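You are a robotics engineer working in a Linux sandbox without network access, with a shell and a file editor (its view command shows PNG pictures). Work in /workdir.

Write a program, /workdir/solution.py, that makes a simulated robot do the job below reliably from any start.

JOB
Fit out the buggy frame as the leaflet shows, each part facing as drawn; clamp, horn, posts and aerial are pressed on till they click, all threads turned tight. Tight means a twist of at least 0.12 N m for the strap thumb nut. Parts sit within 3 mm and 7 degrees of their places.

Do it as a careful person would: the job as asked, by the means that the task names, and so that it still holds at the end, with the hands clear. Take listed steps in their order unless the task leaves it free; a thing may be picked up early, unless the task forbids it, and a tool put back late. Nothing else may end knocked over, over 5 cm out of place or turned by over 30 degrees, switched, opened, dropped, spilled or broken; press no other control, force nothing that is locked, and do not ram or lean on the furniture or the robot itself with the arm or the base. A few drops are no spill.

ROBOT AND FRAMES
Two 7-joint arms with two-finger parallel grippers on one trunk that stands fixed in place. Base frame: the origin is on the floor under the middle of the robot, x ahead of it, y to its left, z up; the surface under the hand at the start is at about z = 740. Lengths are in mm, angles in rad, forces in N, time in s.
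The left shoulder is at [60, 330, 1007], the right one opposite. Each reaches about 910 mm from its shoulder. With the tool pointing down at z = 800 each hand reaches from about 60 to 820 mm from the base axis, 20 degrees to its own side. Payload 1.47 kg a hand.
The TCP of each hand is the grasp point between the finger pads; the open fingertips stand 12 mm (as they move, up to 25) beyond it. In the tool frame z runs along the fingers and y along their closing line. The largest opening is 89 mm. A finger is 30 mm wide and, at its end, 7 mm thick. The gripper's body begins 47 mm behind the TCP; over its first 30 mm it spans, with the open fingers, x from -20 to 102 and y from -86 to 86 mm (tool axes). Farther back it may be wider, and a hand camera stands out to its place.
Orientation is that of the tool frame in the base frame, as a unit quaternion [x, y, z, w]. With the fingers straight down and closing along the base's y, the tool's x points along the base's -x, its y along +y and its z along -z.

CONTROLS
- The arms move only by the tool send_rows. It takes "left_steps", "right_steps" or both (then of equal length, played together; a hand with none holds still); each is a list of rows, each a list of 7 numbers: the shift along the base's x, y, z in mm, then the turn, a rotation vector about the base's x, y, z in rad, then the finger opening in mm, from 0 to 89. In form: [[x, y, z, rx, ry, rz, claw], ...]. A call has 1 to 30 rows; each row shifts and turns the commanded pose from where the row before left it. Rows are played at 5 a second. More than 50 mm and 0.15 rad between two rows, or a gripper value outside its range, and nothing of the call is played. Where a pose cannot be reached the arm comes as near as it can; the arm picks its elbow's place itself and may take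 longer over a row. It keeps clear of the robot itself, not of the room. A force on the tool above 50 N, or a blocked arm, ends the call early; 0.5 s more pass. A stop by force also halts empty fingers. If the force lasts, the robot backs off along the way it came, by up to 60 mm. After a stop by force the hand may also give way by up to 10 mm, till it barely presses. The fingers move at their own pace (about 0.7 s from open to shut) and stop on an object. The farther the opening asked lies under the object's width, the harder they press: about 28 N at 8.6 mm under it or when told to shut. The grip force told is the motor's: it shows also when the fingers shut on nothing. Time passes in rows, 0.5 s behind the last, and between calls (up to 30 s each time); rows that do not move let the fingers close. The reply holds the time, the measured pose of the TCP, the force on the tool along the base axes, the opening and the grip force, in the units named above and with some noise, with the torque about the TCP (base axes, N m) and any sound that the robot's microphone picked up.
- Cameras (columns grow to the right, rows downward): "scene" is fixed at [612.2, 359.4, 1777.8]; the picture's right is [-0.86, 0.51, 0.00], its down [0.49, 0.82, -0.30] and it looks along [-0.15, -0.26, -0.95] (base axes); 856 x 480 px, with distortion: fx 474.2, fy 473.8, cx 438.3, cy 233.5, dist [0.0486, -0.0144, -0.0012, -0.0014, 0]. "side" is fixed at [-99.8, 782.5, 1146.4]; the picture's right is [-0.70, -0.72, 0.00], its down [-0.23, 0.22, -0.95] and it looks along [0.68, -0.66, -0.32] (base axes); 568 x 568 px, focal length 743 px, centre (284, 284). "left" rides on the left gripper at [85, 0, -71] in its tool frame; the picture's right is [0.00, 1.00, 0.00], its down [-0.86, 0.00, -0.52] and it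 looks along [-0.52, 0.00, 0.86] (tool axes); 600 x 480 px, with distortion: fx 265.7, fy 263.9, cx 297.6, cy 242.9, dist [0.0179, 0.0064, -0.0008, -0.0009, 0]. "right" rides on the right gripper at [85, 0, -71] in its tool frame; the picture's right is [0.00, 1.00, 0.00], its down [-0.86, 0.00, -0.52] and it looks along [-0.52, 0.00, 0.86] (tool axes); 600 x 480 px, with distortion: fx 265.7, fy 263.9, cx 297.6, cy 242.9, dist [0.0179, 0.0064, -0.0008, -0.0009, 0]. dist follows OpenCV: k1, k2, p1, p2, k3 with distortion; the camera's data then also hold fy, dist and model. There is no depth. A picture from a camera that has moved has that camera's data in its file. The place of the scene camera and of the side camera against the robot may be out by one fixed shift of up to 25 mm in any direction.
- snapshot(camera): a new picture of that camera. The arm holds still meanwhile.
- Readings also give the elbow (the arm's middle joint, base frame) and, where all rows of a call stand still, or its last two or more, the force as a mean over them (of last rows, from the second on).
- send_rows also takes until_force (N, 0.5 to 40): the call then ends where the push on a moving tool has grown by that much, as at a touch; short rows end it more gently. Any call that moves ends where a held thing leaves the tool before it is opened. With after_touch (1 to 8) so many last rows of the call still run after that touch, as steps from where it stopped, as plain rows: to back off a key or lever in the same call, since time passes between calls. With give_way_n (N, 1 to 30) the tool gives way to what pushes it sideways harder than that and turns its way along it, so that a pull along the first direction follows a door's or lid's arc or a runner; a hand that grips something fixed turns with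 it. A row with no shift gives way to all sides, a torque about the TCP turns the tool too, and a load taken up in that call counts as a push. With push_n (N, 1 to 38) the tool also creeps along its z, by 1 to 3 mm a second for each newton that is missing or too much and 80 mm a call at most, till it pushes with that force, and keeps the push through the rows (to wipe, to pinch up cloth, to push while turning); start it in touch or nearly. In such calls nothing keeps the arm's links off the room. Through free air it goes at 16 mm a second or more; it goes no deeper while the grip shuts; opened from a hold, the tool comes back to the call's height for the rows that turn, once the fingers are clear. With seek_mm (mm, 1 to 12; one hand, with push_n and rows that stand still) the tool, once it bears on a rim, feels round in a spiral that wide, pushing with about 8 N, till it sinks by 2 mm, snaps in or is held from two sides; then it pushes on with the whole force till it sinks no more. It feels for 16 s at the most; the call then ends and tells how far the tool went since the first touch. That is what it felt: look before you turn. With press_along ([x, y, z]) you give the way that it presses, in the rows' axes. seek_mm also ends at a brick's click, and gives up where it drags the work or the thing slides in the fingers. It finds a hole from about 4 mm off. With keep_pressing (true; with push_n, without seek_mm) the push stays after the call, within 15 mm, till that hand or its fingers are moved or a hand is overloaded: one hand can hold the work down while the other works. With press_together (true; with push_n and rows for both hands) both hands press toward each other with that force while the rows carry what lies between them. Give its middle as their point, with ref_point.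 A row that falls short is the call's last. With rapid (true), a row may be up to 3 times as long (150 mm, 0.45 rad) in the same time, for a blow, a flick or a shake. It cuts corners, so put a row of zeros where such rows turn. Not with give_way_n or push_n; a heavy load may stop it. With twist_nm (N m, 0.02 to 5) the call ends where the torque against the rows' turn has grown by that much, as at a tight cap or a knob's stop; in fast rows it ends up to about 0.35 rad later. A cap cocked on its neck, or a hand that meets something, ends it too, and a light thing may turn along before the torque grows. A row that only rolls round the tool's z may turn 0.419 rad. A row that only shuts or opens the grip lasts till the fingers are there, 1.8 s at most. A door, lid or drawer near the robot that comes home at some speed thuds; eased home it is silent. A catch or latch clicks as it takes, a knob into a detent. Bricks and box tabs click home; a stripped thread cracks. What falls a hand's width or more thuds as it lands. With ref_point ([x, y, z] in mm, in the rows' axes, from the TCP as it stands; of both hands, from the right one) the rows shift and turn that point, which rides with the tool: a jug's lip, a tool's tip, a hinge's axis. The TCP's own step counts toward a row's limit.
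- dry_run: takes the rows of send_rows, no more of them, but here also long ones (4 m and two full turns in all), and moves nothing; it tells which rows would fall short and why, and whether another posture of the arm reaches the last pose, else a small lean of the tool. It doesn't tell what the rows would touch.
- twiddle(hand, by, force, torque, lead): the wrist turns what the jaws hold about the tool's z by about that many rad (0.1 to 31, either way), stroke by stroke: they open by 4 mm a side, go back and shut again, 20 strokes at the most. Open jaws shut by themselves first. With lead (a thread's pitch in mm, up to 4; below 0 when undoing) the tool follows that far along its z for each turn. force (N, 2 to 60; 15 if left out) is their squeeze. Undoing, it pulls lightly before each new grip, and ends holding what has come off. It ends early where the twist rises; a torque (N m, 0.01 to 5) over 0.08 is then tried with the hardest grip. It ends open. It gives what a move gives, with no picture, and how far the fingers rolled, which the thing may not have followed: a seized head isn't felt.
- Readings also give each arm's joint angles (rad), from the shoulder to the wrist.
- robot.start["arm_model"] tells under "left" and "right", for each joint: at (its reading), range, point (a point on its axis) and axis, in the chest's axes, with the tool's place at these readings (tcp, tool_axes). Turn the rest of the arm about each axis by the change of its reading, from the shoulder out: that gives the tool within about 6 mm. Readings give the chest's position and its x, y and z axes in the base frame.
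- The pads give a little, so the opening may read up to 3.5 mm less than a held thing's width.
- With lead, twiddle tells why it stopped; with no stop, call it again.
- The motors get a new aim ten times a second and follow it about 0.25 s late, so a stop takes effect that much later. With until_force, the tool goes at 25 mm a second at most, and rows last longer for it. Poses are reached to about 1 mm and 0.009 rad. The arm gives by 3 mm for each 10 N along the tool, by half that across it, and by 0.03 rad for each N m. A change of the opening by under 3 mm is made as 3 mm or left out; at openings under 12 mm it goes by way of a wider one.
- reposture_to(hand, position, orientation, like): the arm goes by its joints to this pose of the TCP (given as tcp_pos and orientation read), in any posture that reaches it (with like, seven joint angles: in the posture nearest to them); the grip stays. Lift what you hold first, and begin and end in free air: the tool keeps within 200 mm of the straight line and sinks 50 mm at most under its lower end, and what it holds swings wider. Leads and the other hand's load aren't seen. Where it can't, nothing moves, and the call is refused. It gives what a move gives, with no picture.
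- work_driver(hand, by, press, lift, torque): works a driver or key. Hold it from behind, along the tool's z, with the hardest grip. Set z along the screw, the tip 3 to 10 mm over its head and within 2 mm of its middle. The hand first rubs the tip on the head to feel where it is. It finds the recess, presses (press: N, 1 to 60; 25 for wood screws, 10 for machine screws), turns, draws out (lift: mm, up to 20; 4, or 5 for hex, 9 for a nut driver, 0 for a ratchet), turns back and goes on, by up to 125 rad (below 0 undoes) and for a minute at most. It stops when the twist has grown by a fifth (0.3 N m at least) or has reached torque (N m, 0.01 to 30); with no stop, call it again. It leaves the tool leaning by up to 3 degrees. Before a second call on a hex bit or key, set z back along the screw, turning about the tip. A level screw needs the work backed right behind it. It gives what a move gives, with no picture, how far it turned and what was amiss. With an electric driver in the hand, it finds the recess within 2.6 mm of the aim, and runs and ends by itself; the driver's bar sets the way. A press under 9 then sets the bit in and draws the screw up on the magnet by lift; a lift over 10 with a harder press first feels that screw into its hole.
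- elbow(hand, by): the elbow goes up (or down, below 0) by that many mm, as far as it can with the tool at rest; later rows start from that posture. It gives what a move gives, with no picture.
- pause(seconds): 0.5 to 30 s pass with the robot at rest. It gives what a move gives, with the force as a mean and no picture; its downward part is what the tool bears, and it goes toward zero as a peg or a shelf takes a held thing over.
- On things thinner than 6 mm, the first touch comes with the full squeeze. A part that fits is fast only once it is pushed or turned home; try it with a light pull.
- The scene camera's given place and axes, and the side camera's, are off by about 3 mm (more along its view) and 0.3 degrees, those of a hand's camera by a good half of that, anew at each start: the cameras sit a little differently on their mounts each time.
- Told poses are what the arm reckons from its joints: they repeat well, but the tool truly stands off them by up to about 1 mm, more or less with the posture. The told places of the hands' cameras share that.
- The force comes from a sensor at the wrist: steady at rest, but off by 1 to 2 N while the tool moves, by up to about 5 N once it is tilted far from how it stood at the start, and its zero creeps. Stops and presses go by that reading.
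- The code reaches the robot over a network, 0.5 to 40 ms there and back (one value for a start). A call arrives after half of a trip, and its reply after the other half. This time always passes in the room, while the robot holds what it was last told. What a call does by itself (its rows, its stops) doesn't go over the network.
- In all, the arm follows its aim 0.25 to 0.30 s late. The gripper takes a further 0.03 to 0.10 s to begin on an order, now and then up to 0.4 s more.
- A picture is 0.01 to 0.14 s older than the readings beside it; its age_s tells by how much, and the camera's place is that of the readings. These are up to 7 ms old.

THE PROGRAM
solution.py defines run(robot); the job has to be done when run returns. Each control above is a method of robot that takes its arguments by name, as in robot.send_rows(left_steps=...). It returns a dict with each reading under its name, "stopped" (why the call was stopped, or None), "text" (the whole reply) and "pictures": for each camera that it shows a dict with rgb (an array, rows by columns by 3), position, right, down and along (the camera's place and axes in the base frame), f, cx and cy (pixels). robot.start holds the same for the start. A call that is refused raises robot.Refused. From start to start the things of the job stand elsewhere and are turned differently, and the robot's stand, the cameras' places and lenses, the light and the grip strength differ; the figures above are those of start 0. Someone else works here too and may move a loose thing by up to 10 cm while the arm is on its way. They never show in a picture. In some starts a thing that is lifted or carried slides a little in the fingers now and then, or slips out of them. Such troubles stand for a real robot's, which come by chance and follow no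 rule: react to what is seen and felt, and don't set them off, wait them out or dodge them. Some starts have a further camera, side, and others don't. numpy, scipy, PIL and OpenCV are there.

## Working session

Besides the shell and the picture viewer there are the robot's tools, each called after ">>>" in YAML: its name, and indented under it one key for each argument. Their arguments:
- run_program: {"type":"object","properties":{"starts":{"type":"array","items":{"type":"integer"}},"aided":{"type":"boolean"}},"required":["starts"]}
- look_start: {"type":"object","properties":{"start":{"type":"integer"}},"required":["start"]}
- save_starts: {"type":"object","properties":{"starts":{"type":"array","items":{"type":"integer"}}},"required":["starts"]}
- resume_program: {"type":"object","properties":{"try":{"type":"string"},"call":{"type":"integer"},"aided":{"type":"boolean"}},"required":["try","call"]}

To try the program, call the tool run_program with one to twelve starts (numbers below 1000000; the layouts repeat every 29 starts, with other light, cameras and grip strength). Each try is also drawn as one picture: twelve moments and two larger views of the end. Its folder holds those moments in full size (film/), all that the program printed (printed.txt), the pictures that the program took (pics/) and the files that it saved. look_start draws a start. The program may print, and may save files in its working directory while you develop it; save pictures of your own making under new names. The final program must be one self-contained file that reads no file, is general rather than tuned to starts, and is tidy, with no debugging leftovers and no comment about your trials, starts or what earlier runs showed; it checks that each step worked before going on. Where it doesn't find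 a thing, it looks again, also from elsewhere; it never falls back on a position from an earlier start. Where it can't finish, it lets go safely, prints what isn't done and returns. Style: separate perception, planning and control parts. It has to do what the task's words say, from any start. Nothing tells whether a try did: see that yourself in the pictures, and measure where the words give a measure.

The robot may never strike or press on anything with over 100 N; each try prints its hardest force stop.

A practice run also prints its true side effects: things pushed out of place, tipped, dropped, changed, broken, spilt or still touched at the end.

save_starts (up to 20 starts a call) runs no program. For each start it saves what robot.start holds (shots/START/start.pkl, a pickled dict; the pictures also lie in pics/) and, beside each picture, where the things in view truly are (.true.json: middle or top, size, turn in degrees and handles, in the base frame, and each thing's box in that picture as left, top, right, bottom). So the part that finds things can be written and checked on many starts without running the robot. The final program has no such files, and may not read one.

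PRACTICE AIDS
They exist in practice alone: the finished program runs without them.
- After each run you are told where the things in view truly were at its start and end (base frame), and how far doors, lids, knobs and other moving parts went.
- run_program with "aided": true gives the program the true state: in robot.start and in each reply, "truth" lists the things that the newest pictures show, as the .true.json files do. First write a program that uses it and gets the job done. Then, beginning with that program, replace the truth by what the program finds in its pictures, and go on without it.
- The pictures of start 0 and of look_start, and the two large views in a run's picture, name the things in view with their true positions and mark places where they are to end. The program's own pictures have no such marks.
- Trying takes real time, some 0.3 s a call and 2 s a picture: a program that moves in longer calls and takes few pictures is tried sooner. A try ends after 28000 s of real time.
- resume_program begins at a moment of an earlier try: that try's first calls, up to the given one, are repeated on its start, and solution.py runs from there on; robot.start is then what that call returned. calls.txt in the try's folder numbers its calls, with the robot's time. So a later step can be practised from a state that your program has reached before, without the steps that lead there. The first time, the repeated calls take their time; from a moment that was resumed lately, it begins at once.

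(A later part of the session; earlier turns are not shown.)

>>> run_program:
  starts: [30,31,35,37,39,40,45,46,47,49,50,57]
  aided: true

```text
start 30: the simulator could not run this start; take another

start 31: the program ran to its end; ended at 58 s after 33 calls; force stops 0; side effects: none; picture: runs/023_start31/film.png
truly, at the start (base frame, mm): buggy motor middle [835.0, 135.0, 758.0], turned 49.0 degrees; speed controller middle [471.0, 152.0, 751.0], turned 175.0 degrees; receiver middle [561.0, 224.0, 749.0], turned 117.0 degrees; steering servo middle [345.0, -397.0, 762.0], turned 101.0 degrees; drive pack middle [428.0, 45.0, 751.0], turned -84.0 degrees; pack strap middle [431.0, -195.0, 749.0], turned 82.0 degrees; front buffer middle [330.0, -34.0, 749.0], turned 173.0 degrees; buffer brace middle [367.0, -205.0, 748.0], turned -14.0 degrees; short red damper stay middle [665.0, -382.0, 767.0], turned -94.0 degrees; tall blue damper stay middle [661.0, -438.0, 774.0], turned -94.0 degrees; motor clamp middle [353.0, 85.0, 748.0], turned -156.0 degrees; strap thumb nut middle [314.0, -137.0, 746.0], turned -30.0 degrees; body post middle [554.0, -372.0, 778.0], turned -94.0 degrees; strap thumb nut middle [441.0, -337.0, 746.0], turned -30.0 degrees; body post middle [549.0, -432.0, 778.0], turned -94.0 degrees; servo horn middle [476.0, -319.0, 746.0], turned 178.0 degrees
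truly, at the end (base frame, mm): buggy motor middle [835.0, 135.0, 758.0], turned 49.0 degrees; speed controller middle [471.0, 152.0, 751.0], turned 175.0 degrees; receiver middle [561.0, 224.0, 749.0], turned 117.0 degrees; steering servo middle [345.0, -397.0, 762.0], turned 101.0 degrees; drive pack middle [428.0, 45.0, 751.0], turned -84.0 degrees; pack strap middle [431.0, -195.0, 749.0], turned 82.0 degrees; front buffer middle [330.0, -34.0, 749.0], turned 173.0 degrees; buffer brace middle [367.0, -205.0, 748.0], turned -14.0 degrees; short red damper stay middle [665.0, -382.0, 767.0], turned -94.0 degrees; tall blue damper stay middle [661.0, -438.0, 774.0], turned -94.0 degrees; motor clamp middle [353.0, 85.0, 748.0], turned -156.0 degrees; strap thumb nut middle [314.0, -137.0, 746.0], turned -30.0 degrees; body post middle [554.0, -372.0, 778.0], turned -94.0 degrees; strap thumb nut middle [441.0, -337.0, 746.0], turned -30.0 degrees; body post middle [549.0, -432.0, 778.0], turned -94.0 degrees; servo horn middle [476.0, -319.0, 746.0], turned 178.0 degrees

start 35: the simulator could not run this start; take another

start 37: the program ran to its end; ended at 57 s after 31 calls; force stops 0; side effects: none; picture: runs/023_start37/film.png
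truly, at the start (base frame, mm): buggy motor middle [473.0, 221.0, 758.0], turned 107.0 degrees; speed controller middle [486.0, 131.0, 751.0], turned -100.0 degrees; receiver middle [822.0, 99.0, 749.0], turned -178.0 degrees; steering servo middle [464.0, -425.0, 762.0], turned 164.0 degrees; drive pack middle [433.0, -20.0, 751.0], turned -21.0 degrees; pack strap middle [384.0, -376.0, 749.0], turned -92.0 degrees; front buffer middle [586.0, 141.0, 749.0], turned -84.0 degrees; buffer brace middle [422.0, -250.0, 748.0], turned 92.0 degrees; short red damper stay middle [709.0, -335.0, 767.0], turned -89.0 degrees; tall blue damper stay middle [710.0, -391.0, 774.0], turned -89.0 degrees; motor clamp middle [608.0, 222.0, 748.0], turned 162.0 degrees; strap thumb nut middle [472.0, -328.0, 746.0], turned -171.0 degrees; body post middle [597.0, -335.0, 778.0], turned -89.0 degrees; strap thumb nut middle [396.0, -186.0, 746.0], turned 0.0 degrees; body post middle [598.0, -395.0, 778.0], turned -89.0 degrees; servo horn middle [412.0, -91.0, 746.0], turned 94.0 degrees
truly, at the end (base frame, mm): buggy motor middle [473.0, 221.0, 758.0], turned 107.0 degrees; speed controller middle [486.0, 131.0, 751.0], turned -100.0 degrees; receiver middle [822.0, 99.0, 749.0], turned -178.0 degrees; steering servo middle [464.0, -425.0, 762.0], turned 164.0 degrees; drive pack middle [433.0, -20.0, 751.0], turned -21.0 degrees; pack strap middle [384.0, -376.0, 749.0], turned -92.0 degrees; front buffer middle [586.0, 141.0, 749.0], turned -84.0 degrees; buffer brace middle [422.0, -250.0, 748.0], turned 92.0 degrees; short red damper stay middle [709.0, -335.0, 767.0], turned -89.0 degrees; tall blue damper stay middle [710.0, -391.0, 774.0], turned -89.0 degrees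; motor clamp middle [608.0, 222.0, 748.0], turned 162.0 degrees; strap thumb nut middle [472.0, -328.0, 746.0], turned -171.0 degrees; body post middle [597.0, -335.0, 778.0], turned -89.0 degrees; strap thumb nut middle [396.0, -186.0, 746.0], turned 0.0 degrees; body post middle [598.0, -395.0, 778.0], turned -89.0 degrees; servo horn middle [412.0, -91.0, 746.0], turned 94.0 degrees

start 39: the simulator could not run this start; take another

start 40: the program ran to its end; ended at 51 s after 30 calls; force stops 0; side effects: none; picture: runs/023_start40/film.png
truly, at the start (base frame, mm): buggy motor middle [758.0, 212.0, 761.0], turned -168.0 degrees; speed controller middle [423.0, 221.0, 751.0], turned 149.0 degrees; receiver middle [615.0, 211.0, 749.0], turned -58.0 degrees; steering servo middle [482.0, -318.0, 762.0], turned -120.0 degrees; drive pack middle [427.0, 58.0, 751.0], turned -96.0 degrees; pack strap middle [381.0, -202.0, 749.0], turned 89.0 degrees; front buffer middle [633.0, 110.0, 749.0], turned -88.0 degrees; buffer brace middle [473.0, -98.0, 748.0], turned 93.0 degrees; short red damper stay middle [744.0, -371.0, 767.0], turned -90.0 degrees; tall blue damper stay middle [744.0, -427.0, 774.0], turned -90.0 degrees; motor clamp middle [753.0, 115.0, 748.0], turned -1.0 degrees; strap thumb nut middle [433.0, -418.0, 746.0], turned -147.0 degrees; body post middle [632.0, -368.0, 778.0], turned -90.0 degrees; strap thumb nut middle [457.0, -255.0, 746.0], turned -117.0 degrees; body post middle [632.0, -428.0, 778.0], turned -90.0 degrees; servo horn middle [446.0, -369.0, 746.0], turned 14.0 degrees
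truly, at the end (base frame, mm): buggy motor middle [758.0, 212.0, 761.0], turned -168.0 degrees; speed controller middle [423.0, 221.0, 751.0], turned 149.0 degrees; receiver middle [615.0, 211.0, 749.0], turned -58.0 degrees; steering servo middle [482.0, -318.0, 762.0], turned -120.0 degrees; drive pack middle [427.0, 58.0, 751.0], turned -96.0 degrees; pack strap middle [381.0, -202.0, 749.0], turned 89.0 degrees; front buffer middle [633.0, 110.0, 749.0], turned -88.0 degrees; buffer brace middle [473.0, -98.0, 748.0], turned 93.0 degrees; short red damper stay middle [744.0, -371.0, 767.0], turned -90.0 degrees; tall blue damper stay middle [744.0, -427.0, 774.0], turned -90.0 degrees; motor clamp middle [753.0, 115.0, 748.0], turned -1.0 degrees; strap thumb nut middle [433.0, -418.0, 746.0], turned -147.0 degrees; body post middle [632.0, -368.0, 778.0], turned -90.0 degrees; strap thumb nut middle [457.0, -255.0, 746.0], turned -117.0 degrees; body post middle [632.0, -428.0, 778.0], turned -90.0 degrees; servo horn middle [446.0, -369.0, 746.0], turned 14.0 degrees

start 45: the simulator could not run this start; take another

start 46: the simulator could not run this start; take another

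start 47: the program ran to its end; ended at 58 s after 31 calls; force stops 0; side effects: none; picture: runs/023_start47/film.png
truly, at the start (base frame, mm): buggy motor middle [832.0, 233.0, 758.0], turned -5.0 degrees; speed controller middle [497.0, 342.0, 751.0], turned -84.0 degrees; receiver middle [430.0, -14.0, 749.0], turned -105.0 degrees; steering servo middle [427.0, -149.0, 762.0], turned 149.0 degrees; drive pack middle [439.0, 99.0, 751.0], turned 84.0 degrees; pack strap middle [491.0, -76.0, 749.0], turned -90.0 degrees; front buffer middle [555.0, 219.0, 749.0], turned -93.0 degrees; buffer brace middle [435.0, -259.0, 748.0], turned -108.0 degrees; short red damper stay middle [700.0, -253.0, 767.0], turned -90.0 degrees; tall blue damper stay middle [700.0, -309.0, 774.0], turned -90.0 degrees; motor clamp middle [425.0, 284.0, 748.0], turned 146.0 degrees; strap thumb nut middle [462.0, -352.0, 746.0], turned 56.0 degrees; body post middle [588.0, -251.0, 778.0], turned -90.0 degrees; strap thumb nut middle [791.0, -291.0, 746.0], turned -76.0 degrees; body post middle [588.0, -311.0, 778.0], turned -90.0 degrees; servo horn middle [552.0, -344.0, 749.0], turned 144.0 degrees
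truly, at the end (base frame, mm): buggy motor middle [832.0, 233.0, 758.0], turned -5.0 degrees; speed controller middle [497.0, 342.0, 751.0], turned -84.0 degrees; receiver middle [430.0, -14.0, 749.0], turned -105.0 degrees; steering servo middle [427.0, -149.0, 762.0], turned 149.0 degrees; drive pack middle [439.0, 99.0, 751.0], turned 84.0 degrees; pack strap middle [491.0, -76.0, 749.0], turned -90.0 degrees; front buffer middle [555.0, 219.0, 749.0], turned -93.0 degrees; buffer brace middle [435.0, -259.0, 748.0], turned -108.0 degrees; short red damper stay middle [700.0, -253.0, 767.0], turned -90.0 degrees; tall blue damper stay middle [700.0, -309.0, 774.0], turned -90.0 degrees; motor clamp middle [425.0, 284.0, 748.0], turned 146.0 degrees; strap thumb nut middle [462.0, -352.0, 746.0], turned 56.0 degrees; body post middle [588.0, -251.0, 778.0], turned -90.0 degrees; strap thumb nut middle [791.0, -291.0, 746.0], turned -76.0 degrees; body post middle [588.0, -311.0, 778.0], turned -90.0 degrees; servo horn middle [552.0, -344.0, 749.0], turned 144.0 degrees

start 49: the program ran to its end; ended at 60 s after 31 calls; force stops 0; side effects: none; picture: runs/023_start49/film.png
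truly, at the start (base frame, mm): buggy motor middle [498.0, 348.0, 758.0], turned -140.0 degrees; speed controller middle [808.0, 191.0, 751.0], turned 144.0 degrees; receiver middle [423.0, 169.0, 749.0], turned -104.0 degrees; steering servo middle [383.0, -135.0, 762.0], turned 59.0 degrees; drive pack middle [372.0, 285.0, 751.0], turned 83.0 degrees; pack strap middle [449.0, -105.0, 749.0], turned -95.0 degrees; front buffer middle [525.0, 250.0, 749.0], turned -87.0 degrees; buffer brace middle [372.0, -306.0, 748.0], turned -103.0 degrees; short red damper stay middle [651.0, -255.0, 767.0], turned -83.0 degrees; tall blue damper stay middle [657.0, -311.0, 774.0], turned -83.0 degrees; motor clamp middle [414.0, 41.0, 748.0], turned -83.0 degrees; strap thumb nut middle [418.0, -241.0, 746.0], turned -115.0 degrees; body post middle [539.0, -266.0, 778.0], turned -83.0 degrees; strap thumb nut middle [349.0, -254.0, 746.0], turned 179.0 degrees; body post middle [546.0, -325.0, 778.0], turned -83.0 degrees; servo horn middle [361.0, -69.0, 746.0], turned -29.0 degrees
truly, at the end (base frame, mm): buggy motor middle [498.0, 348.0, 758.0], turned -140.0 degrees; speed controller middle [808.0, 191.0, 751.0], turned 144.0 degrees; receiver middle [423.0, 169.0, 749.0], turned -104.0 degrees; steering servo middle [383.0, -135.0, 762.0], turned 59.0 degrees; drive pack middle [372.0, 285.0, 751.0], turned 83.0 degrees; pack strap middle [449.0, -105.0, 749.0], turned -95.0 degrees; front buffer middle [525.0, 250.0, 749.0], turned -87.0 degrees; buffer brace middle [372.0, -306.0, 748.0], turned -103.0 degrees; short red damper stay middle [651.0, -255.0, 767.0], turned -83.0 degrees; tall blue damper stay middle [657.0, -311.0, 774.0], turned -83.0 degrees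; motor clamp middle [414.0, 41.0, 748.0], turned -83.0 degrees; strap thumb nut middle [418.0, -241.0, 746.0], turned -115.0 degrees; body post middle [539.0, -266.0, 778.0], turned -83.0 degrees; strap thumb nut middle [349.0, -254.0, 746.0], turned 179.0 degrees; body post middle [546.0, -325.0, 778.0], turned -83.0 degrees; servo horn middle [361.0, -69.0, 746.0], turned -29.0 degrees

start 50: the program ran to its end; ended at 62 s after 32 calls; force stops 0; side effects: none; picture: runs/023_start50/film.png
truly, at the start (base frame, mm): buggy motor middle [746.0, 202.0, 758.0], turned -9.0 degrees; speed controller middle [458.0, 185.0, 751.0], turned -126.0 degrees; receiver middle [451.0, 253.0, 749.0], turned -47.0 degrees; steering servo middle [427.0, -269.0, 762.0], turned -161.0 degrees; drive pack middle [453.0, 46.0, 751.0], turned 178.0 degrees; pack strap middle [488.0, -97.0, 749.0], turned -90.0 degrees; front buffer middle [509.0, 317.0, 749.0], turned 95.0 degrees; buffer brace middle [420.0, -123.0, 748.0], turned -26.0 degrees; short red damper stay middle [684.0, -272.0, 767.0], turned -90.0 degrees; tall blue damper stay middle [684.0, -328.0, 774.0], turned -90.0 degrees; motor clamp middle [629.0, 351.0, 748.0], turned 96.0 degrees; strap thumb nut middle [446.0, -19.0, 746.0], turned 157.0 degrees; body post middle [572.0, -269.0, 778.0], turned -90.0 degrees; strap thumb nut middle [813.0, -290.0, 746.0], turned 154.0 degrees; body post middle [572.0, -329.0, 778.0], turned -90.0 degrees; servo horn middle [610.0, -240.0, 749.0], turned 90.0 degrees
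truly, at the end (base frame, mm): buggy motor middle [746.0, 202.0, 758.0], turned -9.0 degrees; speed controller middle [458.0, 185.0, 751.0], turned -126.0 degrees; receiver middle [451.0, 253.0, 749.0], turned -47.0 degrees; steering servo middle [427.0, -269.0, 762.0], turned -161.0 degrees; drive pack middle [453.0, 46.0, 751.0], turned 178.0 degrees; pack strap middle [488.0, -97.0, 749.0], turned -90.0 degrees; front buffer middle [509.0, 317.0, 749.0], turned 95.0 degrees; buffer brace middle [420.0, -123.0, 748.0], turned -26.0 degrees; short red damper stay middle [684.0, -272.0, 767.0], turned -90.0 degrees; tall blue damper stay middle [684.0, -328.0, 774.0], turned -90.0 degrees; motor clamp middle [629.0, 351.0, 748.0], turned 96.0 degrees; strap thumb nut middle [446.0, -19.0, 746.0], turned 157.0 degrees; body post middle [572.0, -269.0, 778.0], turned -90.0 degrees; strap thumb nut middle [813.0, -290.0, 746.0], turned 154.0 degrees; body post middle [572.0, -329.0, 778.0], turned -90.0 degrees; servo horn middle [610.0, -240.0, 749.0], turned 90.0 degrees

start 57: the simulator could not run this start; take another
```

```bash
cd /workdir; for d in runs/023*; do echo $d $(tail -2 $d/log.txt | cut -c30-300); done
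```

```text
runs/023_start30 #10 #11
runs/023_start31 #10 #11 missing [] eal 878 cpu 86>>
runs/023_start35 #10 #11
runs/023_start37 #10 #11 missing [] eal 907 cpu 90>>
runs/023_start39 #10 #11
runs/023_start40 #10 #11 missing [] eal 910 cpu 87>>
runs/023_start45 #10 #11
runs/023_start46 #10 #11
runs/023_start47 #10 #11 missing [] eal 889 cpu 86>>
runs/023_start49 #10 #11 missing [] eal 882 cpu 88>>
runs/023_start50 #10 #11 missing [] eal 913 cpu 89>>
runs/023_start57 #10 #11
```

```bash
cd /workdir; ls; ls dev dev/src; wc -l dev/src/*; cat dev/build.sh; cat dev/src/a_geometry.py
```

```text
dev
out
pics
runs
shots
solution.py
start0
dev:
__pycache__
ba.py
both.sh
build.sh
dims.py
ex.py
exp1.py
geo.py
hook.py
joint.py
lib.py
mont.py
ortho.py
par.py
show.py
src
t1.py
t2.py
t3.py
t_finger.py
t_frame.py
t_hand.py
t_plan.py

dev/src:
a_geometry.py
b_models.py
c_vision.py
d_search.py
e_planning.py
f_control.py
  214 dev/src/a_geometry.py
  237 dev/src/b_models.py
  279 dev/src/c_vision.py
  311 dev/src/d_search.py
  349 dev/src/e_planning.py
  395 dev/src/f_control.py
 1785 total
# build.sh            -> final program (lines marked "# DEV" are left out)
# build.sh dev [RESUME [ONLY]] -> with the hook
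cd /workdir
if [ -z "$1" ]; then cat dev/src/*.py | grep -v '# DEV$' > solution.py
else cat dev/src/*.py > solution.py
  R=None; [ -n "$2" ] && [ "$2" != "-" ] && R="'/workdir/runs/$2.pkl'"
  printf '\n\nRESUME=%s\nONLY=%s\n' "$R" "${3:-None}" >> solution.py; cat dev/hook.py >> solution.py; [ -n "$EXTRA" ] && cat dev/$EXTRA >> solution.py
fi
python3 -c "import ast;ast.parse(open('/workdir/solution.py').read())"; wc -l solution.py
"""Fits out the buggy frame as its leaflet shows.

The file has five parts: geometry, the models of the things, perception (finding things in
the hand cameras' pictures), planning (grips, postures and ways) and control (the job itself).
Lengths are in mm, angles in rad; a pose is a 4 x 4 matrix.
"""
import copy
import functools
import itertools
from dataclasses import dataclass, field

import cv2
import numpy as np
from scipy.spatial.transform import Rotation

# ======================================================================================
# Geometry
# ======================================================================================

X, Y, Z = np.eye(3)


def unit(v):
    v = np.asarray(v, float)
    return v / np.maximum(np.linalg.norm(v, axis=-1, keepdims=True), 1e-12)


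def turn(rotvec):
    return Rotation.from_rotvec(rotvec).as_matrix()


def rotvec_of(matrix):
    return Rotation.from_matrix(matrix).as_rotvec()


def pose(position=(0, 0, 0), axes=None):
    result = np.eye(4)
    result[:3, 3] = position
    if axes is not None:
        result[:3, :3] = axes
    return result


def flat_pose(x, y, z, yaw=0.0):
    return pose((x, y, z), turn(Z * yaw))


def inverse(p):
    return np.linalg.inv(p)


def carry(p, points):
    """The points, given in the axes of pose p, in the axes that p is given in."""
    return np.asarray(points, float) @ p[:3, :3].T + p[:3, 3]


def shifted(p, by):
    return pose(p[:3, 3] + by, p[:3, :3])


def turned(p, rotvec, about):
    rotation = turn(rotvec)
    return pose(about + rotation @ (p[:3, 3] - about), rotation @ p[:3, :3])


def yaw_of(p):
    return np.arctan2(p[1, 0] - p[0, 1], p[0, 0] + p[1, 1])


def angle_between(a, b):
    """The angle of the turn that takes pose a to pose b."""
    return np.arccos(np.clip((np.trace(a[:3, :3].T @ b[:3, :3]) - 1) / 2, -1, 1))


def wrapped(angle, period=2 * np.pi):
    return (angle + period / 2) % period - period / 2


@dataclass
class Solid:
    """A convex solid between two like outlines; its edges are looked for if it is sharp."""
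    colour: str
    bottom: np.ndarray
    top: np.ndarray
    sharp: bool = True


def slab(colour, outline, low, high, axis=2, sharp=True):
    rings = [np.insert(np.array(outline, float), axis, level, axis=1) for level in (low, high)]
    return Solid(colour, *rings, sharp=sharp)


def box(colour, x0, x1, y0, y1, z0, z1, sharp=True):
    return slab(colour, [(x0, y0), (x1, y0), (x1, y1), (x0, y1)], z0, z1, sharp=sharp)


def rod(colour, start, end, radius, end_radius=None, sides=20, sharp=True):
    along = unit(np.subtract(end, start))
    first = unit(np.cross(Y if abs(along[1]) < 0.9 else X, along))
    angles = np.arange(sides) * 2 * np.pi / sides
    ring = np.outer(np.cos(angles), first) + np.outer(np.sin(angles), np.cross(along, first))
    ring *= 2 / (1 + np.cos(np.pi / sides))
    return Solid(colour, start + ring * radius, end + ring * (end_radius or radius), sharp)


def peg(colour, x, y, low, high, radius, end_radius=None, sides=20, sharp=True):
    return rod(colour, (x, y, low), (x, y, high), radius, end_radius, sides, sharp)


def mirrored(half):
    """An outline from its half on one side of the first axis."""
    return list(half) + [(a, -b) for a, b in reversed(half) if b]


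class Shape:
    """A rigid set of convex solids, with points spread along its edges and over its faces."""

    def __init__(self, solids, spacing=2.0):
        self.solids = solids
        self.corners = np.vstack([np.vstack([s.bottom, s.top]) for s in solids])
        self.middle = (self.corners.min(0) + self.corners.max(0)) / 2
        self.radius = np.linalg.norm(self.corners - self.middle, axis=1).max()
        self.planes = [self._planes(s) for s in solids]
        rings = [np.vstack([s.bottom, s.top]) for s in solids]
        self.lows = np.array([r.min(0) for r in rings])
        self.highs = np.array([r.max(0) for r in rings])
        self.colours = np.array([COLOUR_NAMES.index(s.colour) for s in solids])
        self._spread_edges(spacing)
        self._spread_skin(1.5 * spacing)
        self.grain = np.clip(np.sqrt(len(self.skin)) * spacing / 35, 0.7, 6)

    @staticmethod
    def _planes(solid):
        """Outward normals and offsets: the sides first, then the bottom and the top."""
        bottom, top = solid.bottom, solid.top
        sides = np.cross(np.roll(bottom, -1, 0) - bottom, top - bottom)
        cap = np.cross(bottom - bottom[0], np.roll(bottom, -1, 0) - bottom[0]).sum(0)
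        normals = unit(np.vstack([sides, cap, cap]))
        anchors = np.vstack([bottom, bottom[0], top[0]])
        inside = (bottom.mean(0) + top.mean(0)) / 2
        normals *= np.sign(((anchors - inside) * normals).sum(1))[:, None]
        return normals, (anchors * normals).sum(1)

    def _spread_edges(self, spacing):
        rows = [np.zeros((0, 13))]
        for index, (solid, (normals, _)) in enumerate(zip(self.solids, self.planes)):
            count = len(solid.bottom) if solid.sharp else 0
            for i in range(count):
                j = (i + 1) % count
                for a, b, other in ((solid.bottom[i], solid.bottom[j], count),
                                    (solid.top[i], solid.top[j], count + 1),
                                    (solid.bottom[i], solid.top[i], (i - 1) % count)):
                    length = np.linalg.norm(b - a)
                    if length > 0.5:
                        n = max(1, int(length / spacing))
                        points = a + np.outer((np.arange(n) + 0.5) / n, b - a)
                        rest = np.r_[(b - a) / length, normals[i], normals[other], index]
                        rows.append(np.hstack([points, np.tile(rest, (n, 1))]))
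        rows = np.vstack(rows)
        self.edge_points, self.edge_runs = rows[:, 0:3], rows[:, 3:6]
        self.edge_faces = rows[:, 6:9], rows[:, 9:12]
        self.edge_solids = rows[:, 12].astype(int)

    def _spread_skin(self, spacing):
        points, normals, colours = [], [], []
        for solid, (faces, _), colour in zip(self.solids, self.planes, self.colours):
            count = len(solid.bottom)
            patches = [(solid.bottom[i - 1], solid.bottom[i], solid.top[i - 1], solid.top[i],
                        faces[(i - 1) % count]) for i in range(count)]
            for ring, face in ((solid.bottom, faces[-2]), (solid.top, faces[-1])):
                patches += [(ring[i], ring[i + 1], ring[-i - 1], ring[-i - 2], face)
                            for i in range((count - 1) // 2)]
            for a, b, c, d, face in patches:
                n = int(max(np.linalg.norm(b - a), np.linalg.norm(d - c)) / spacing) + 1
                m = int(max(np.linalg.norm(c - a), np.linalg.norm(d - b)) / spacing) + 1
                u, v = [g.reshape(-1, 1) for g in np.meshgrid((np.arange(n) + 0.5) / n,
                                                              (np.arange(m) + 0.5) / m)]
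                points.append((a + u * (b - a)) * (1 - v) + (c + u * (d - c)) * v)
                normals.append(np.tile(face, (n * m, 1)))
                colours.append(np.full(n * m, colour))
        points, normals, colours = np.vstack(points), np.vstack(normals), np.hstack(colours)
        cells = np.hstack([np.floor(points / spacing), np.round(normals), colours[:, None]])
        keep = np.unique(cells, axis=0, return_index=True)[1]
        keep = keep[self.distance(points[keep] + 0.03 * normals[keep], 0.1) > 0]
        self.skin, self.skin_normals, self.skin_colours = points[keep], normals[keep], colours[keep]

    def distance(self, points, within):
        """How far each point lies outside the shape (a little less at corners), up to within."""
        result = np.full(len(points), float(within))
        if len(points):
            near = np.all((self.lows - within < points.max(0)) & (self.highs + within > points.min(0)), 1)
            for index in np.flatnonzero(near):
                normals, offsets = self.planes[index]
                result = np.minimum(result, (points @ normals.T - offsets).max(1))
        return result

    def cast(self, origin, rays):
        """For each ray from origin the distance to the first solid met, and that solid."""
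        depth, which = np.full(len(rays), np.inf), np.full(len(rays), -1)
        to = (self.lows + self.highs) / 2 - origin
        reach = ((self.highs - self.lows) ** 2).sum(1) / 4
        near = (to ** 2).sum(1) - np.maximum(rays @ to.T, 0) ** 2 < reach
        for index in np.flatnonzero(near.any(0)):
            some = np.flatnonzero(near[:, index])
            normals, offsets = self.planes[index]
            slope = rays[some] @ normals.T
            at = (offsets - normals @ origin) / np.where(np.abs(slope) < 1e-9, 1e-9, slope)
            enter = np.where(slope <= -1e-9, at, -np.inf).max(1)
            leave = np.where(slope > -1e-9, at, np.inf).min(1)
            first = (enter < leave) & (enter > 0) & (enter < depth[some])
            depth[some[first]], which[some[first]] = enter[first], index
        return depth, which
```

```bash
cd /workdir; cat dev/src/b_models.py
```

```text
# ======================================================================================
# Models of the things
# ======================================================================================

# Each colour as it looks in even light, and how much darker and brighter it may be lit.
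PALETTE = {
    "table": ((170, 150, 115), 0.5, 1.4), "black": ((58, 57, 55), 0.3, 1.7),
    "plate": ((130, 135, 137), 0.55, 1.2), "steel": ((175, 175, 172), 0.4, 1.5),
    "white": ((185, 182, 173), 0.6, 1.4), "red": ((175, 45, 42), 0.4, 1.5),
    "green": ((52, 112, 58), 0.45, 1.6), "orange": ((190, 102, 42), 0.5, 1.4),
    "purple": ((105, 68, 145), 0.35, 1.5), "yellow": ((185, 150, 42), 0.45, 1.4),
    "blue": ((42, 92, 160), 0.4, 1.5), "lime": ((160, 170, 45), 0.5, 1.4),
    "brass": ((165, 120, 50), 0.5, 1.4), "board": ((140, 105, 70), 0.55, 1.2),
    "hole": ((20, 20, 20), 0.0, 3.0), "finger": ((35, 34, 32), 0.3, 1.7),
}
GREYS = ("black", "plate", "steel", "white")
VIVID = ("red", "green", "orange", "purple", "blue")
COLOUR_NAMES = list(PALETTE)
COLOURS = np.array([colour for colour, _, _ in PALETTE.values()], float)
# Colour steps are weighed so that a change of hue counts for more than a shadow.
_SHADE = unit(COLOURS[0])
CONTRAST = 2.0 * np.eye(3) - 1.3 * np.outer(_SHADE, _SHADE)


def block(colour, x, y, length, width, low, high, sharp=True):
    return box(colour, x - length / 2, x + length / 2, y - width / 2, y + width / 2, low, high, sharp)


def walls(colour, x, y, length, width, low, high, thick=2.5):
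    """Four walls round a pocket of the given inner size."""
    return [wall for side in (0.5, -0.5) for wall in (
        block(colour, x, y + side * (width + thick), length + 2 * thick, thick, low, high),
        block(colour, x + side * (length + thick), y, thick, width, low, high))]


def chamfered(a, b, cut):
    return mirrored([(a, b - cut), (a - cut, b), (cut - a, b), (-a, b - cut)])


def hole(x, y, level, radius):
    return peg("hole", x, y, level - 0.1, level + 0.1, radius, sides=12)


def frame_solids():
    """The buggy frame: x points to its front, z is the height over the table."""
    solids = [slab("plate", mirrored([(106.6, 18), (95.6, 56), (71.6, 73), (-91, 73), (-111, 58)]), 0, 3.3),
              box("plate", -150, 165, -20, 20, 0, 3.3, sharp=False),
              slab("black", mirrored([(200, 40), (176, 44), (160, 20.3)]), 0, 3.3),
              rod("blue", (-107, 0, 8.8), (107, 0, 8.8), 2.2),
              block("blue", -107.8, 37.6, 3.6, 36.8, 3.3, 40.2),
              block("green", -12, 36, 29.6, 27.6, 3.3, 3.6),
              block("orange", 30, 36, 21.8, 25.6, 3.3, 3.6),
              block("purple", 73, 36, 35.8, 15.4, 3.3, 3.6),
              peg("black", 58, 63, 3.3, 11.6, 6.4), peg("black", 58, 63, 11.6, 18.2, 2.1)]
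    for x, y, length, width, top in ((-66, 38, 51.5, 37.5, 11.6), (-12, 36, 35.5, 33.5, 9.8),
                                     (30, 36, 27.5, 31.5, 9.8), (73, 36, 41.5, 21.5, 9.8),
                                     (0, -38, 133.5, 47.5, 10.9), (-66, 12, 17.3, 9, 10.3),
                                     (-66, 64, 17.3, 9, 10.3)):
        solids += walls("black", x, y, length, width, 3.3, top)
    for end in (1, -1):
        axle = 128.5 * end
        solids += [peg("black", 78 * end, -38, 3.3, 27.2, 4.35), peg("steel", 78 * end, -38, 27.2, 39.2, 2.5),
                   peg("steel", 186, 28 * end, 3.3, 35, 2.5), block("black", axle, 0, 44, 38.2, 3.3, 29.1)]
        solids += walls("black", axle, 0, 6.5, 31.5, 29.1, 37.9)
        for side in (1, -1):
            solids += [peg("steel", axle + k * 15.1, side * 12.1, 29.1, 31.3, 2.3, sides=12) for k in (1, -1)]
            solids += [slab("black", [(axle + dx, side * y) for dx, y in ((-23, 20), (23, 20), (9, 82), (-9, 82))],
                            4, 28, sharp=False),
                       rod("blue", (axle, side * 82, 16), (axle, side * 97, 16), 6, sharp=False)]
    return solids


def stay_solids(colour, height):
    wing = [(16, 11.5), (42, height - 11.4), (42, height - 2.6), (39.4, height)]
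    return [block(colour, 0, 0, 5, 30, 0, 11.5),
            slab(colour, wing + [(-y, z) for y, z in reversed(wing)], -2.5, 2.5, axis=0)]


@dataclass
class Kind:
    """A sort of thing: how it looks, how it may lie, and where it can be pinched.

    rests are the directions that may point down, the usual one first. It looks the same in so
    many turns about its z (ROUND for any). A pinch is a point, a closing line and a width.
    """
    solids: list
    key: str
    rests: list
    turns: int = 1
    pinches: list = ()
    spacing: float = 1.5
    usual: int = 1
    stands: list = ()

    def shape(self):
        return Shape(self.solids, self.spacing)

    def variants(self, place):
        return [place @ flat_pose(0, 0, 0, 2 * np.pi * k / self.turns) for k in range(self.turns)]

    def resting(self, down, x, y, level, yaw):
        """Its pose with that direction down and its middle over x, y."""
        axes = turn(Z * yaw) @ Rotation.align_vectors([-Z], [down])[0].as_matrix()
        middle = axes @ self.shape.middle
        return pose((x - middle[0], y - middle[1], level - (self.shape.corners @ axes[2]).min()), axes)


ROUND = 24
KINDS = {
    "frame": Kind(frame_solids(), "plate", [-Z], spacing=2.0),
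    "rack": Kind([block("board", 0, 0, 108, 220, 0, 8)], "board", [-Z], 2, spacing=2.0),
    "cradle": Kind([block("board", 0, 0, 82, 62, 0, 8)], "board", [-Z], 2, spacing=2.0),
    "servo": Kind([block("purple", 0, 0, 40, 20, 0, 25.6), block("black", 0, 0, 40, 20, 25.6, 35),
                   peg("black", 10, 0, 35, 37.7, 6.4), peg("brass", 10, 0, 37.7, 43.5, 2.7, sides=12)],
                  "purple", [-Z, Y, -Y, X, -X], 1, [((0, 0, 22), Y, 20), ((0, 0, 22), X, 40)]),
    "receiver": Kind([block("orange", 0, 0, 26, 30, 0, 18)]
                     + [block("black", x, y, 2.9, 6.9, 18, 18.1)
                        for x in (-7.5, -2.5, 2.5, 7.5) for y in (9.5, -9.5)],
                     "orange", [-Z, Y, X, Z], 2, [((0, 0, 15.5), Y, 30), ((0, 0, 15.5), X, 26)]),
    "controller": Kind([block("green", 0, 0, 34, 32, 0, 16.5)]
                       + [block("steel", 0, 4.06 * k, 28, 1.5, 16.5, 23) for k in range(-3, 4)],
                       "green", [-Z, Y, X, Z], 2, [((0, 0, 15.5), Y, 32), ((0, 0, 15.5), X, 34)]),
    "motor": Kind([peg("steel", 0, 0, -24.5, 16, 18, sides=32), peg("red", 0, 0, 16, 24.5, 18, sides=32),
                   peg("brass", 0, 0, -37.5, -30.5, 5.5, sides=12)],
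                  "steel", [-X, Z], ROUND, [((0, 0, 0), Y, 36)]),
    "pack": Kind([block("yellow", 0, 0, 119.4, 46, 0, 23), block("black", 0, 0, 99.6, 29.8, 23, 23.1)]
                 + [block("black", x, 0, 6.3, 46, 0, 23) for x in (62.85, -62.85)],
                 "yellow", [-Z, Y, Z], 2, [((0, 0, 17), Y, 46), ((0, 0, 11.5), Z, 23)]),
    "horn": Kind([peg("red", 0, 0, 0, 12.3, 6.8, sides=24), box("red", -3, 3, -24.6, -5, 7.7, 11.9),
                  peg("steel", 0, 0, 12.3, 13.8, 2.2, sides=10), peg("steel", 0, -20.8, 11.9, 16.5, 1.9, sides=8),
                  hole(0, 0, 0, 3.3)],
                 "red", [(1, -0.156, 0), (-1, -0.156, 0), -Z, (0, -0.4, -0.917), (0, -0.16, 1)], 1,
                 [((0, 0, 10), X, 13.6), ((-1.3, -8.8, 9.8), (0.154, 0.988, 0), 31.6),
                  ((1.3, -8.8, 9.8), (-0.154, 0.988, 0), 31.6), ((0, 0, 6.9), Z, 13.8)], spacing=1.0, usual=3,
                 stands=[(-Z, 0, 0), (-Z, 7, 9), ((0.4, 0, -0.92), 0, 2), ((-0.4, 0, -0.92), 0, 2)]),
    "clamp": Kind([block("yellow", 0, 0, 15.6, 59.6, 37.6, 45.7)]
                  + [block("yellow", 0, y, 15.6, 7.6, 0.3, 37.6) for y in (26, -26)],
                  "yellow", [X, -Z, Z, Y], 2, [((0, 0, 34), Y, 59.6), ((0, 0, 41), X, 15.6), ((0, 0, 41.6), Z, 8.1)]),
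    "buffer": Kind([slab("black", mirrored([(22.8, 8), (19, 25.6), (8.9, 44.9), (-7.1, 61.8), (-18, 61.8)]), 0, 17.8),
                    hole(0, 28, 17.8, 3.5), hole(0, -28, 17.8, 3.5)],
                   "black", [-Z, -X], 1, [((2.4, 0, 10), X, 40.8), ((2.4, 0, 8.9), Z, 17.8)]),
    "strap": Kind([slab("white", chamfered(88, 9, 4), 0, 5.2), block("white", 0, 0, 51, 7.2, 5.2, 17.5),
                   hole(78, 0, 5.2, 3), hole(-78, 0, 5.2, 3)],
                  "white", [-Z, (0, 1, 0.44), Z], 2, [((0, 0, 14.5), Y, 7.2), ((0, 0, 14.5), X, 51)]),
    "brace": Kind([slab("white", chamfered(12, 45, 5), 0, 4.2), block("white", 0, 0, 7, 26.8, 4.2, 15.5),
                   hole(0, 28, 4.2, 3.5), hole(0, -28, 4.2, 3.5)],
                  "white", [-Z, (1, 0, 0.75), Z], 2, [((0, 0, 13.4), X, 7), ((0, 0, 13.4), Y, 26.8)]),
    "nut": Kind([peg("red", 0, 0, 3, 11.5, 10.9, sides=28), peg("red", 0, 0, 0, 3, 7), hole(0, 0, 11.5, 2.8),
                 hole(0, 0, 0, 2.8)], "red", [-Z, Z, X], ROUND, [((0, 0, 7.5), Y, 21.8)], spacing=1.0),
    "tall stay": Kind(stay_solids("blue", 52), "blue", [-Z, X], 2, [((0, 0, 40), X, 5)]),
    "short stay": Kind(stay_solids("red", 38), "red", [-Z, X], 2, [((0, 0, 27), X, 5)]),
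    "post": Kind([peg("black", 0, 0, 0, 16.6, 6.9), peg("black", 0, 0, 16.6, 20, 6.9, 3.45),
                  peg("black", 0, 0, 20, 55.3, 3.45, sides=16), peg("black", 0, 0, 55.3, 59.5, 3.45, 2, sides=16)],
                 "black", [-Z, (1, 0, 0.09)], ROUND, [((0, 0, 32), Y, 6.9)], spacing=1.0),
    "aerial": Kind([peg("lime", 0, 0, 0, 17, 6.2), peg("lime", 0, 0, 17, 21, 6.2, 1.5),
                    peg("lime", 0, 0, 21, 89.6, 1.5, sides=12), peg("black", 0, 0, 89.6, 96.7, 2.4, sides=12)],
                   "lime", [-Z, (1, 0, 0.048)], ROUND, [((0, 0, 33), Y, 3)], spacing=1.0),
}


SPLINE = (10, 0, 37.7)
RACKED = ("tall stay", "short stay", "post", "aerial")


@dataclass
class Step:
    """A part's seat in the frame's axes, how far it slides in, and how it is made fast.

    A part with a crown is pressed on that point by the shut fingers, any other one on its shoulder.
    """
    name: str
    seat: np.ndarray
    entry: float
    fastening: str = None
    crown: tuple = None


STEPS = [
    Step("servo", pose((73, 36, 3.3)), 6.5),
    Step("receiver", pose((30, 36, 3.3)), 6.5),
    Step("controller", pose((-12, 36, 3.3)), 6.5),
    Step("motor", pose((-66, 38, 21.3), np.array([Z, -Y, X]).T), 8.3),
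    Step("pack", pose((0, -38, 3.3)), 7.6),
    Step("horn", pose((83, 36, 41)), 5.8, "click", (0, 3, 13.8)),
    Step("clamp", pose((-66, 38, 3.3)), 7.0, "click", (0, 0, 45.7)),
    Step("buffer", pose((186, 0, 3.3)), 31.7),
    Step("strap", pose((0, -38, 27.2)), 12.0),
    Step("brace", pose((186, 0, 21.1)), 13.9),
    Step("nut", pose((78, -38, 32.4)), 6.8, "thread"),
    Step("nut", pose((-78, -38, 32.4)), 6.8, "thread"),
    Step("tall stay", pose((-128.5, 0, 29.1)), 8.8),
    Step("short stay", pose((128.5, 0, 29.1)), 8.8),
    Step("post", pose((186, 28, 25.3)), 9.7, "click"),
    Step("post", pose((186, -28, 25.3)), 9.7, "click"),
    Step("aerial", pose((58, 63, 11.6)), 6.6, "click"),
]


def finger_outline(half_width, tip, cut):
    return [(-half_width, -38), (half_width, -38), (half_width, tip - cut), (half_width - cut, tip),
            (cut - half_width, tip), (-half_width, tip - cut)]


# A finger has its origin at the tip of its pad's face; a knuckle swings about the x axis.
FINGER = Shape([slab("finger", finger_outline(14.4, -1.8, 1.7), -0.1, 1.9, axis=1),
                slab("finger", finger_outline(15.9, -0.7, 2.4), 1.9, 6.7, axis=1),
                box("finger", -7.9, 7.9, 6.7, 13.6, -45, -9.1)], 1.5)
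LINK = Shape([slab("finger", [(4, -39), (15, -39), (49, -72), (42, -80), (20, -66), (4, -50)], -8, 8, axis=0,
                   sharp=False)], 4.0)
KNUCKLE = Shape([box("finger", -15, 15, 0, 62, -7, 7, sharp=False)], 4.0)
PALM = Shape([Solid("white", *[np.array([(x, 50, z), (x, -50, z), (-x, -50, z), (-x, 50, z)], float)
                               for x, z in ((24, -48), (38, -100))], sharp=False)], 4.0)
CASING = Shape([box("white", -40, 40, -48, 48, -185, -100, sharp=False),
                box("black", -56, -30, -17, 17, -121, -83, sharp=False),
                slab("black", [(102, -61), (70, -78), (30, -130), (36, -150), (118, -88)], -19, 19, axis=1,
                     sharp=False)], 5.0)


def fingertip(opening):
    """How far the fingertips stand beyond the TCP."""
    return np.sqrt(55 ** 2 - (opening / 2 - 8.95) ** 2) - 29.6


def gripper_bodies(tool, opening):
    """The two fingers, then the rest of the gripper that its own camera sees."""
    sides = [tool, tool @ flat_pose(0, 0, 0, np.pi)]
    tips = [side @ pose((0, opening / 2, fingertip(opening))) for side in sides]
    swing = pose((0, 20, -74.5), turn(X * np.arccos((opening / 2 - 8.95) / 55)))
    return ([(FINGER, tip) for tip in tips] + [(LINK, tip) for tip in tips]
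            + [(KNUCKLE, side @ swing) for side in sides] + [(PALM, tool)])


def merged(bodies):
    """One shape from several bodies (shape, pose)."""
    return Shape([Solid(s.colour, carry(place, s.bottom), carry(place, s.top), s.sharp)
                  for shape, place in bodies for s in shape.solids], 1.5)
```

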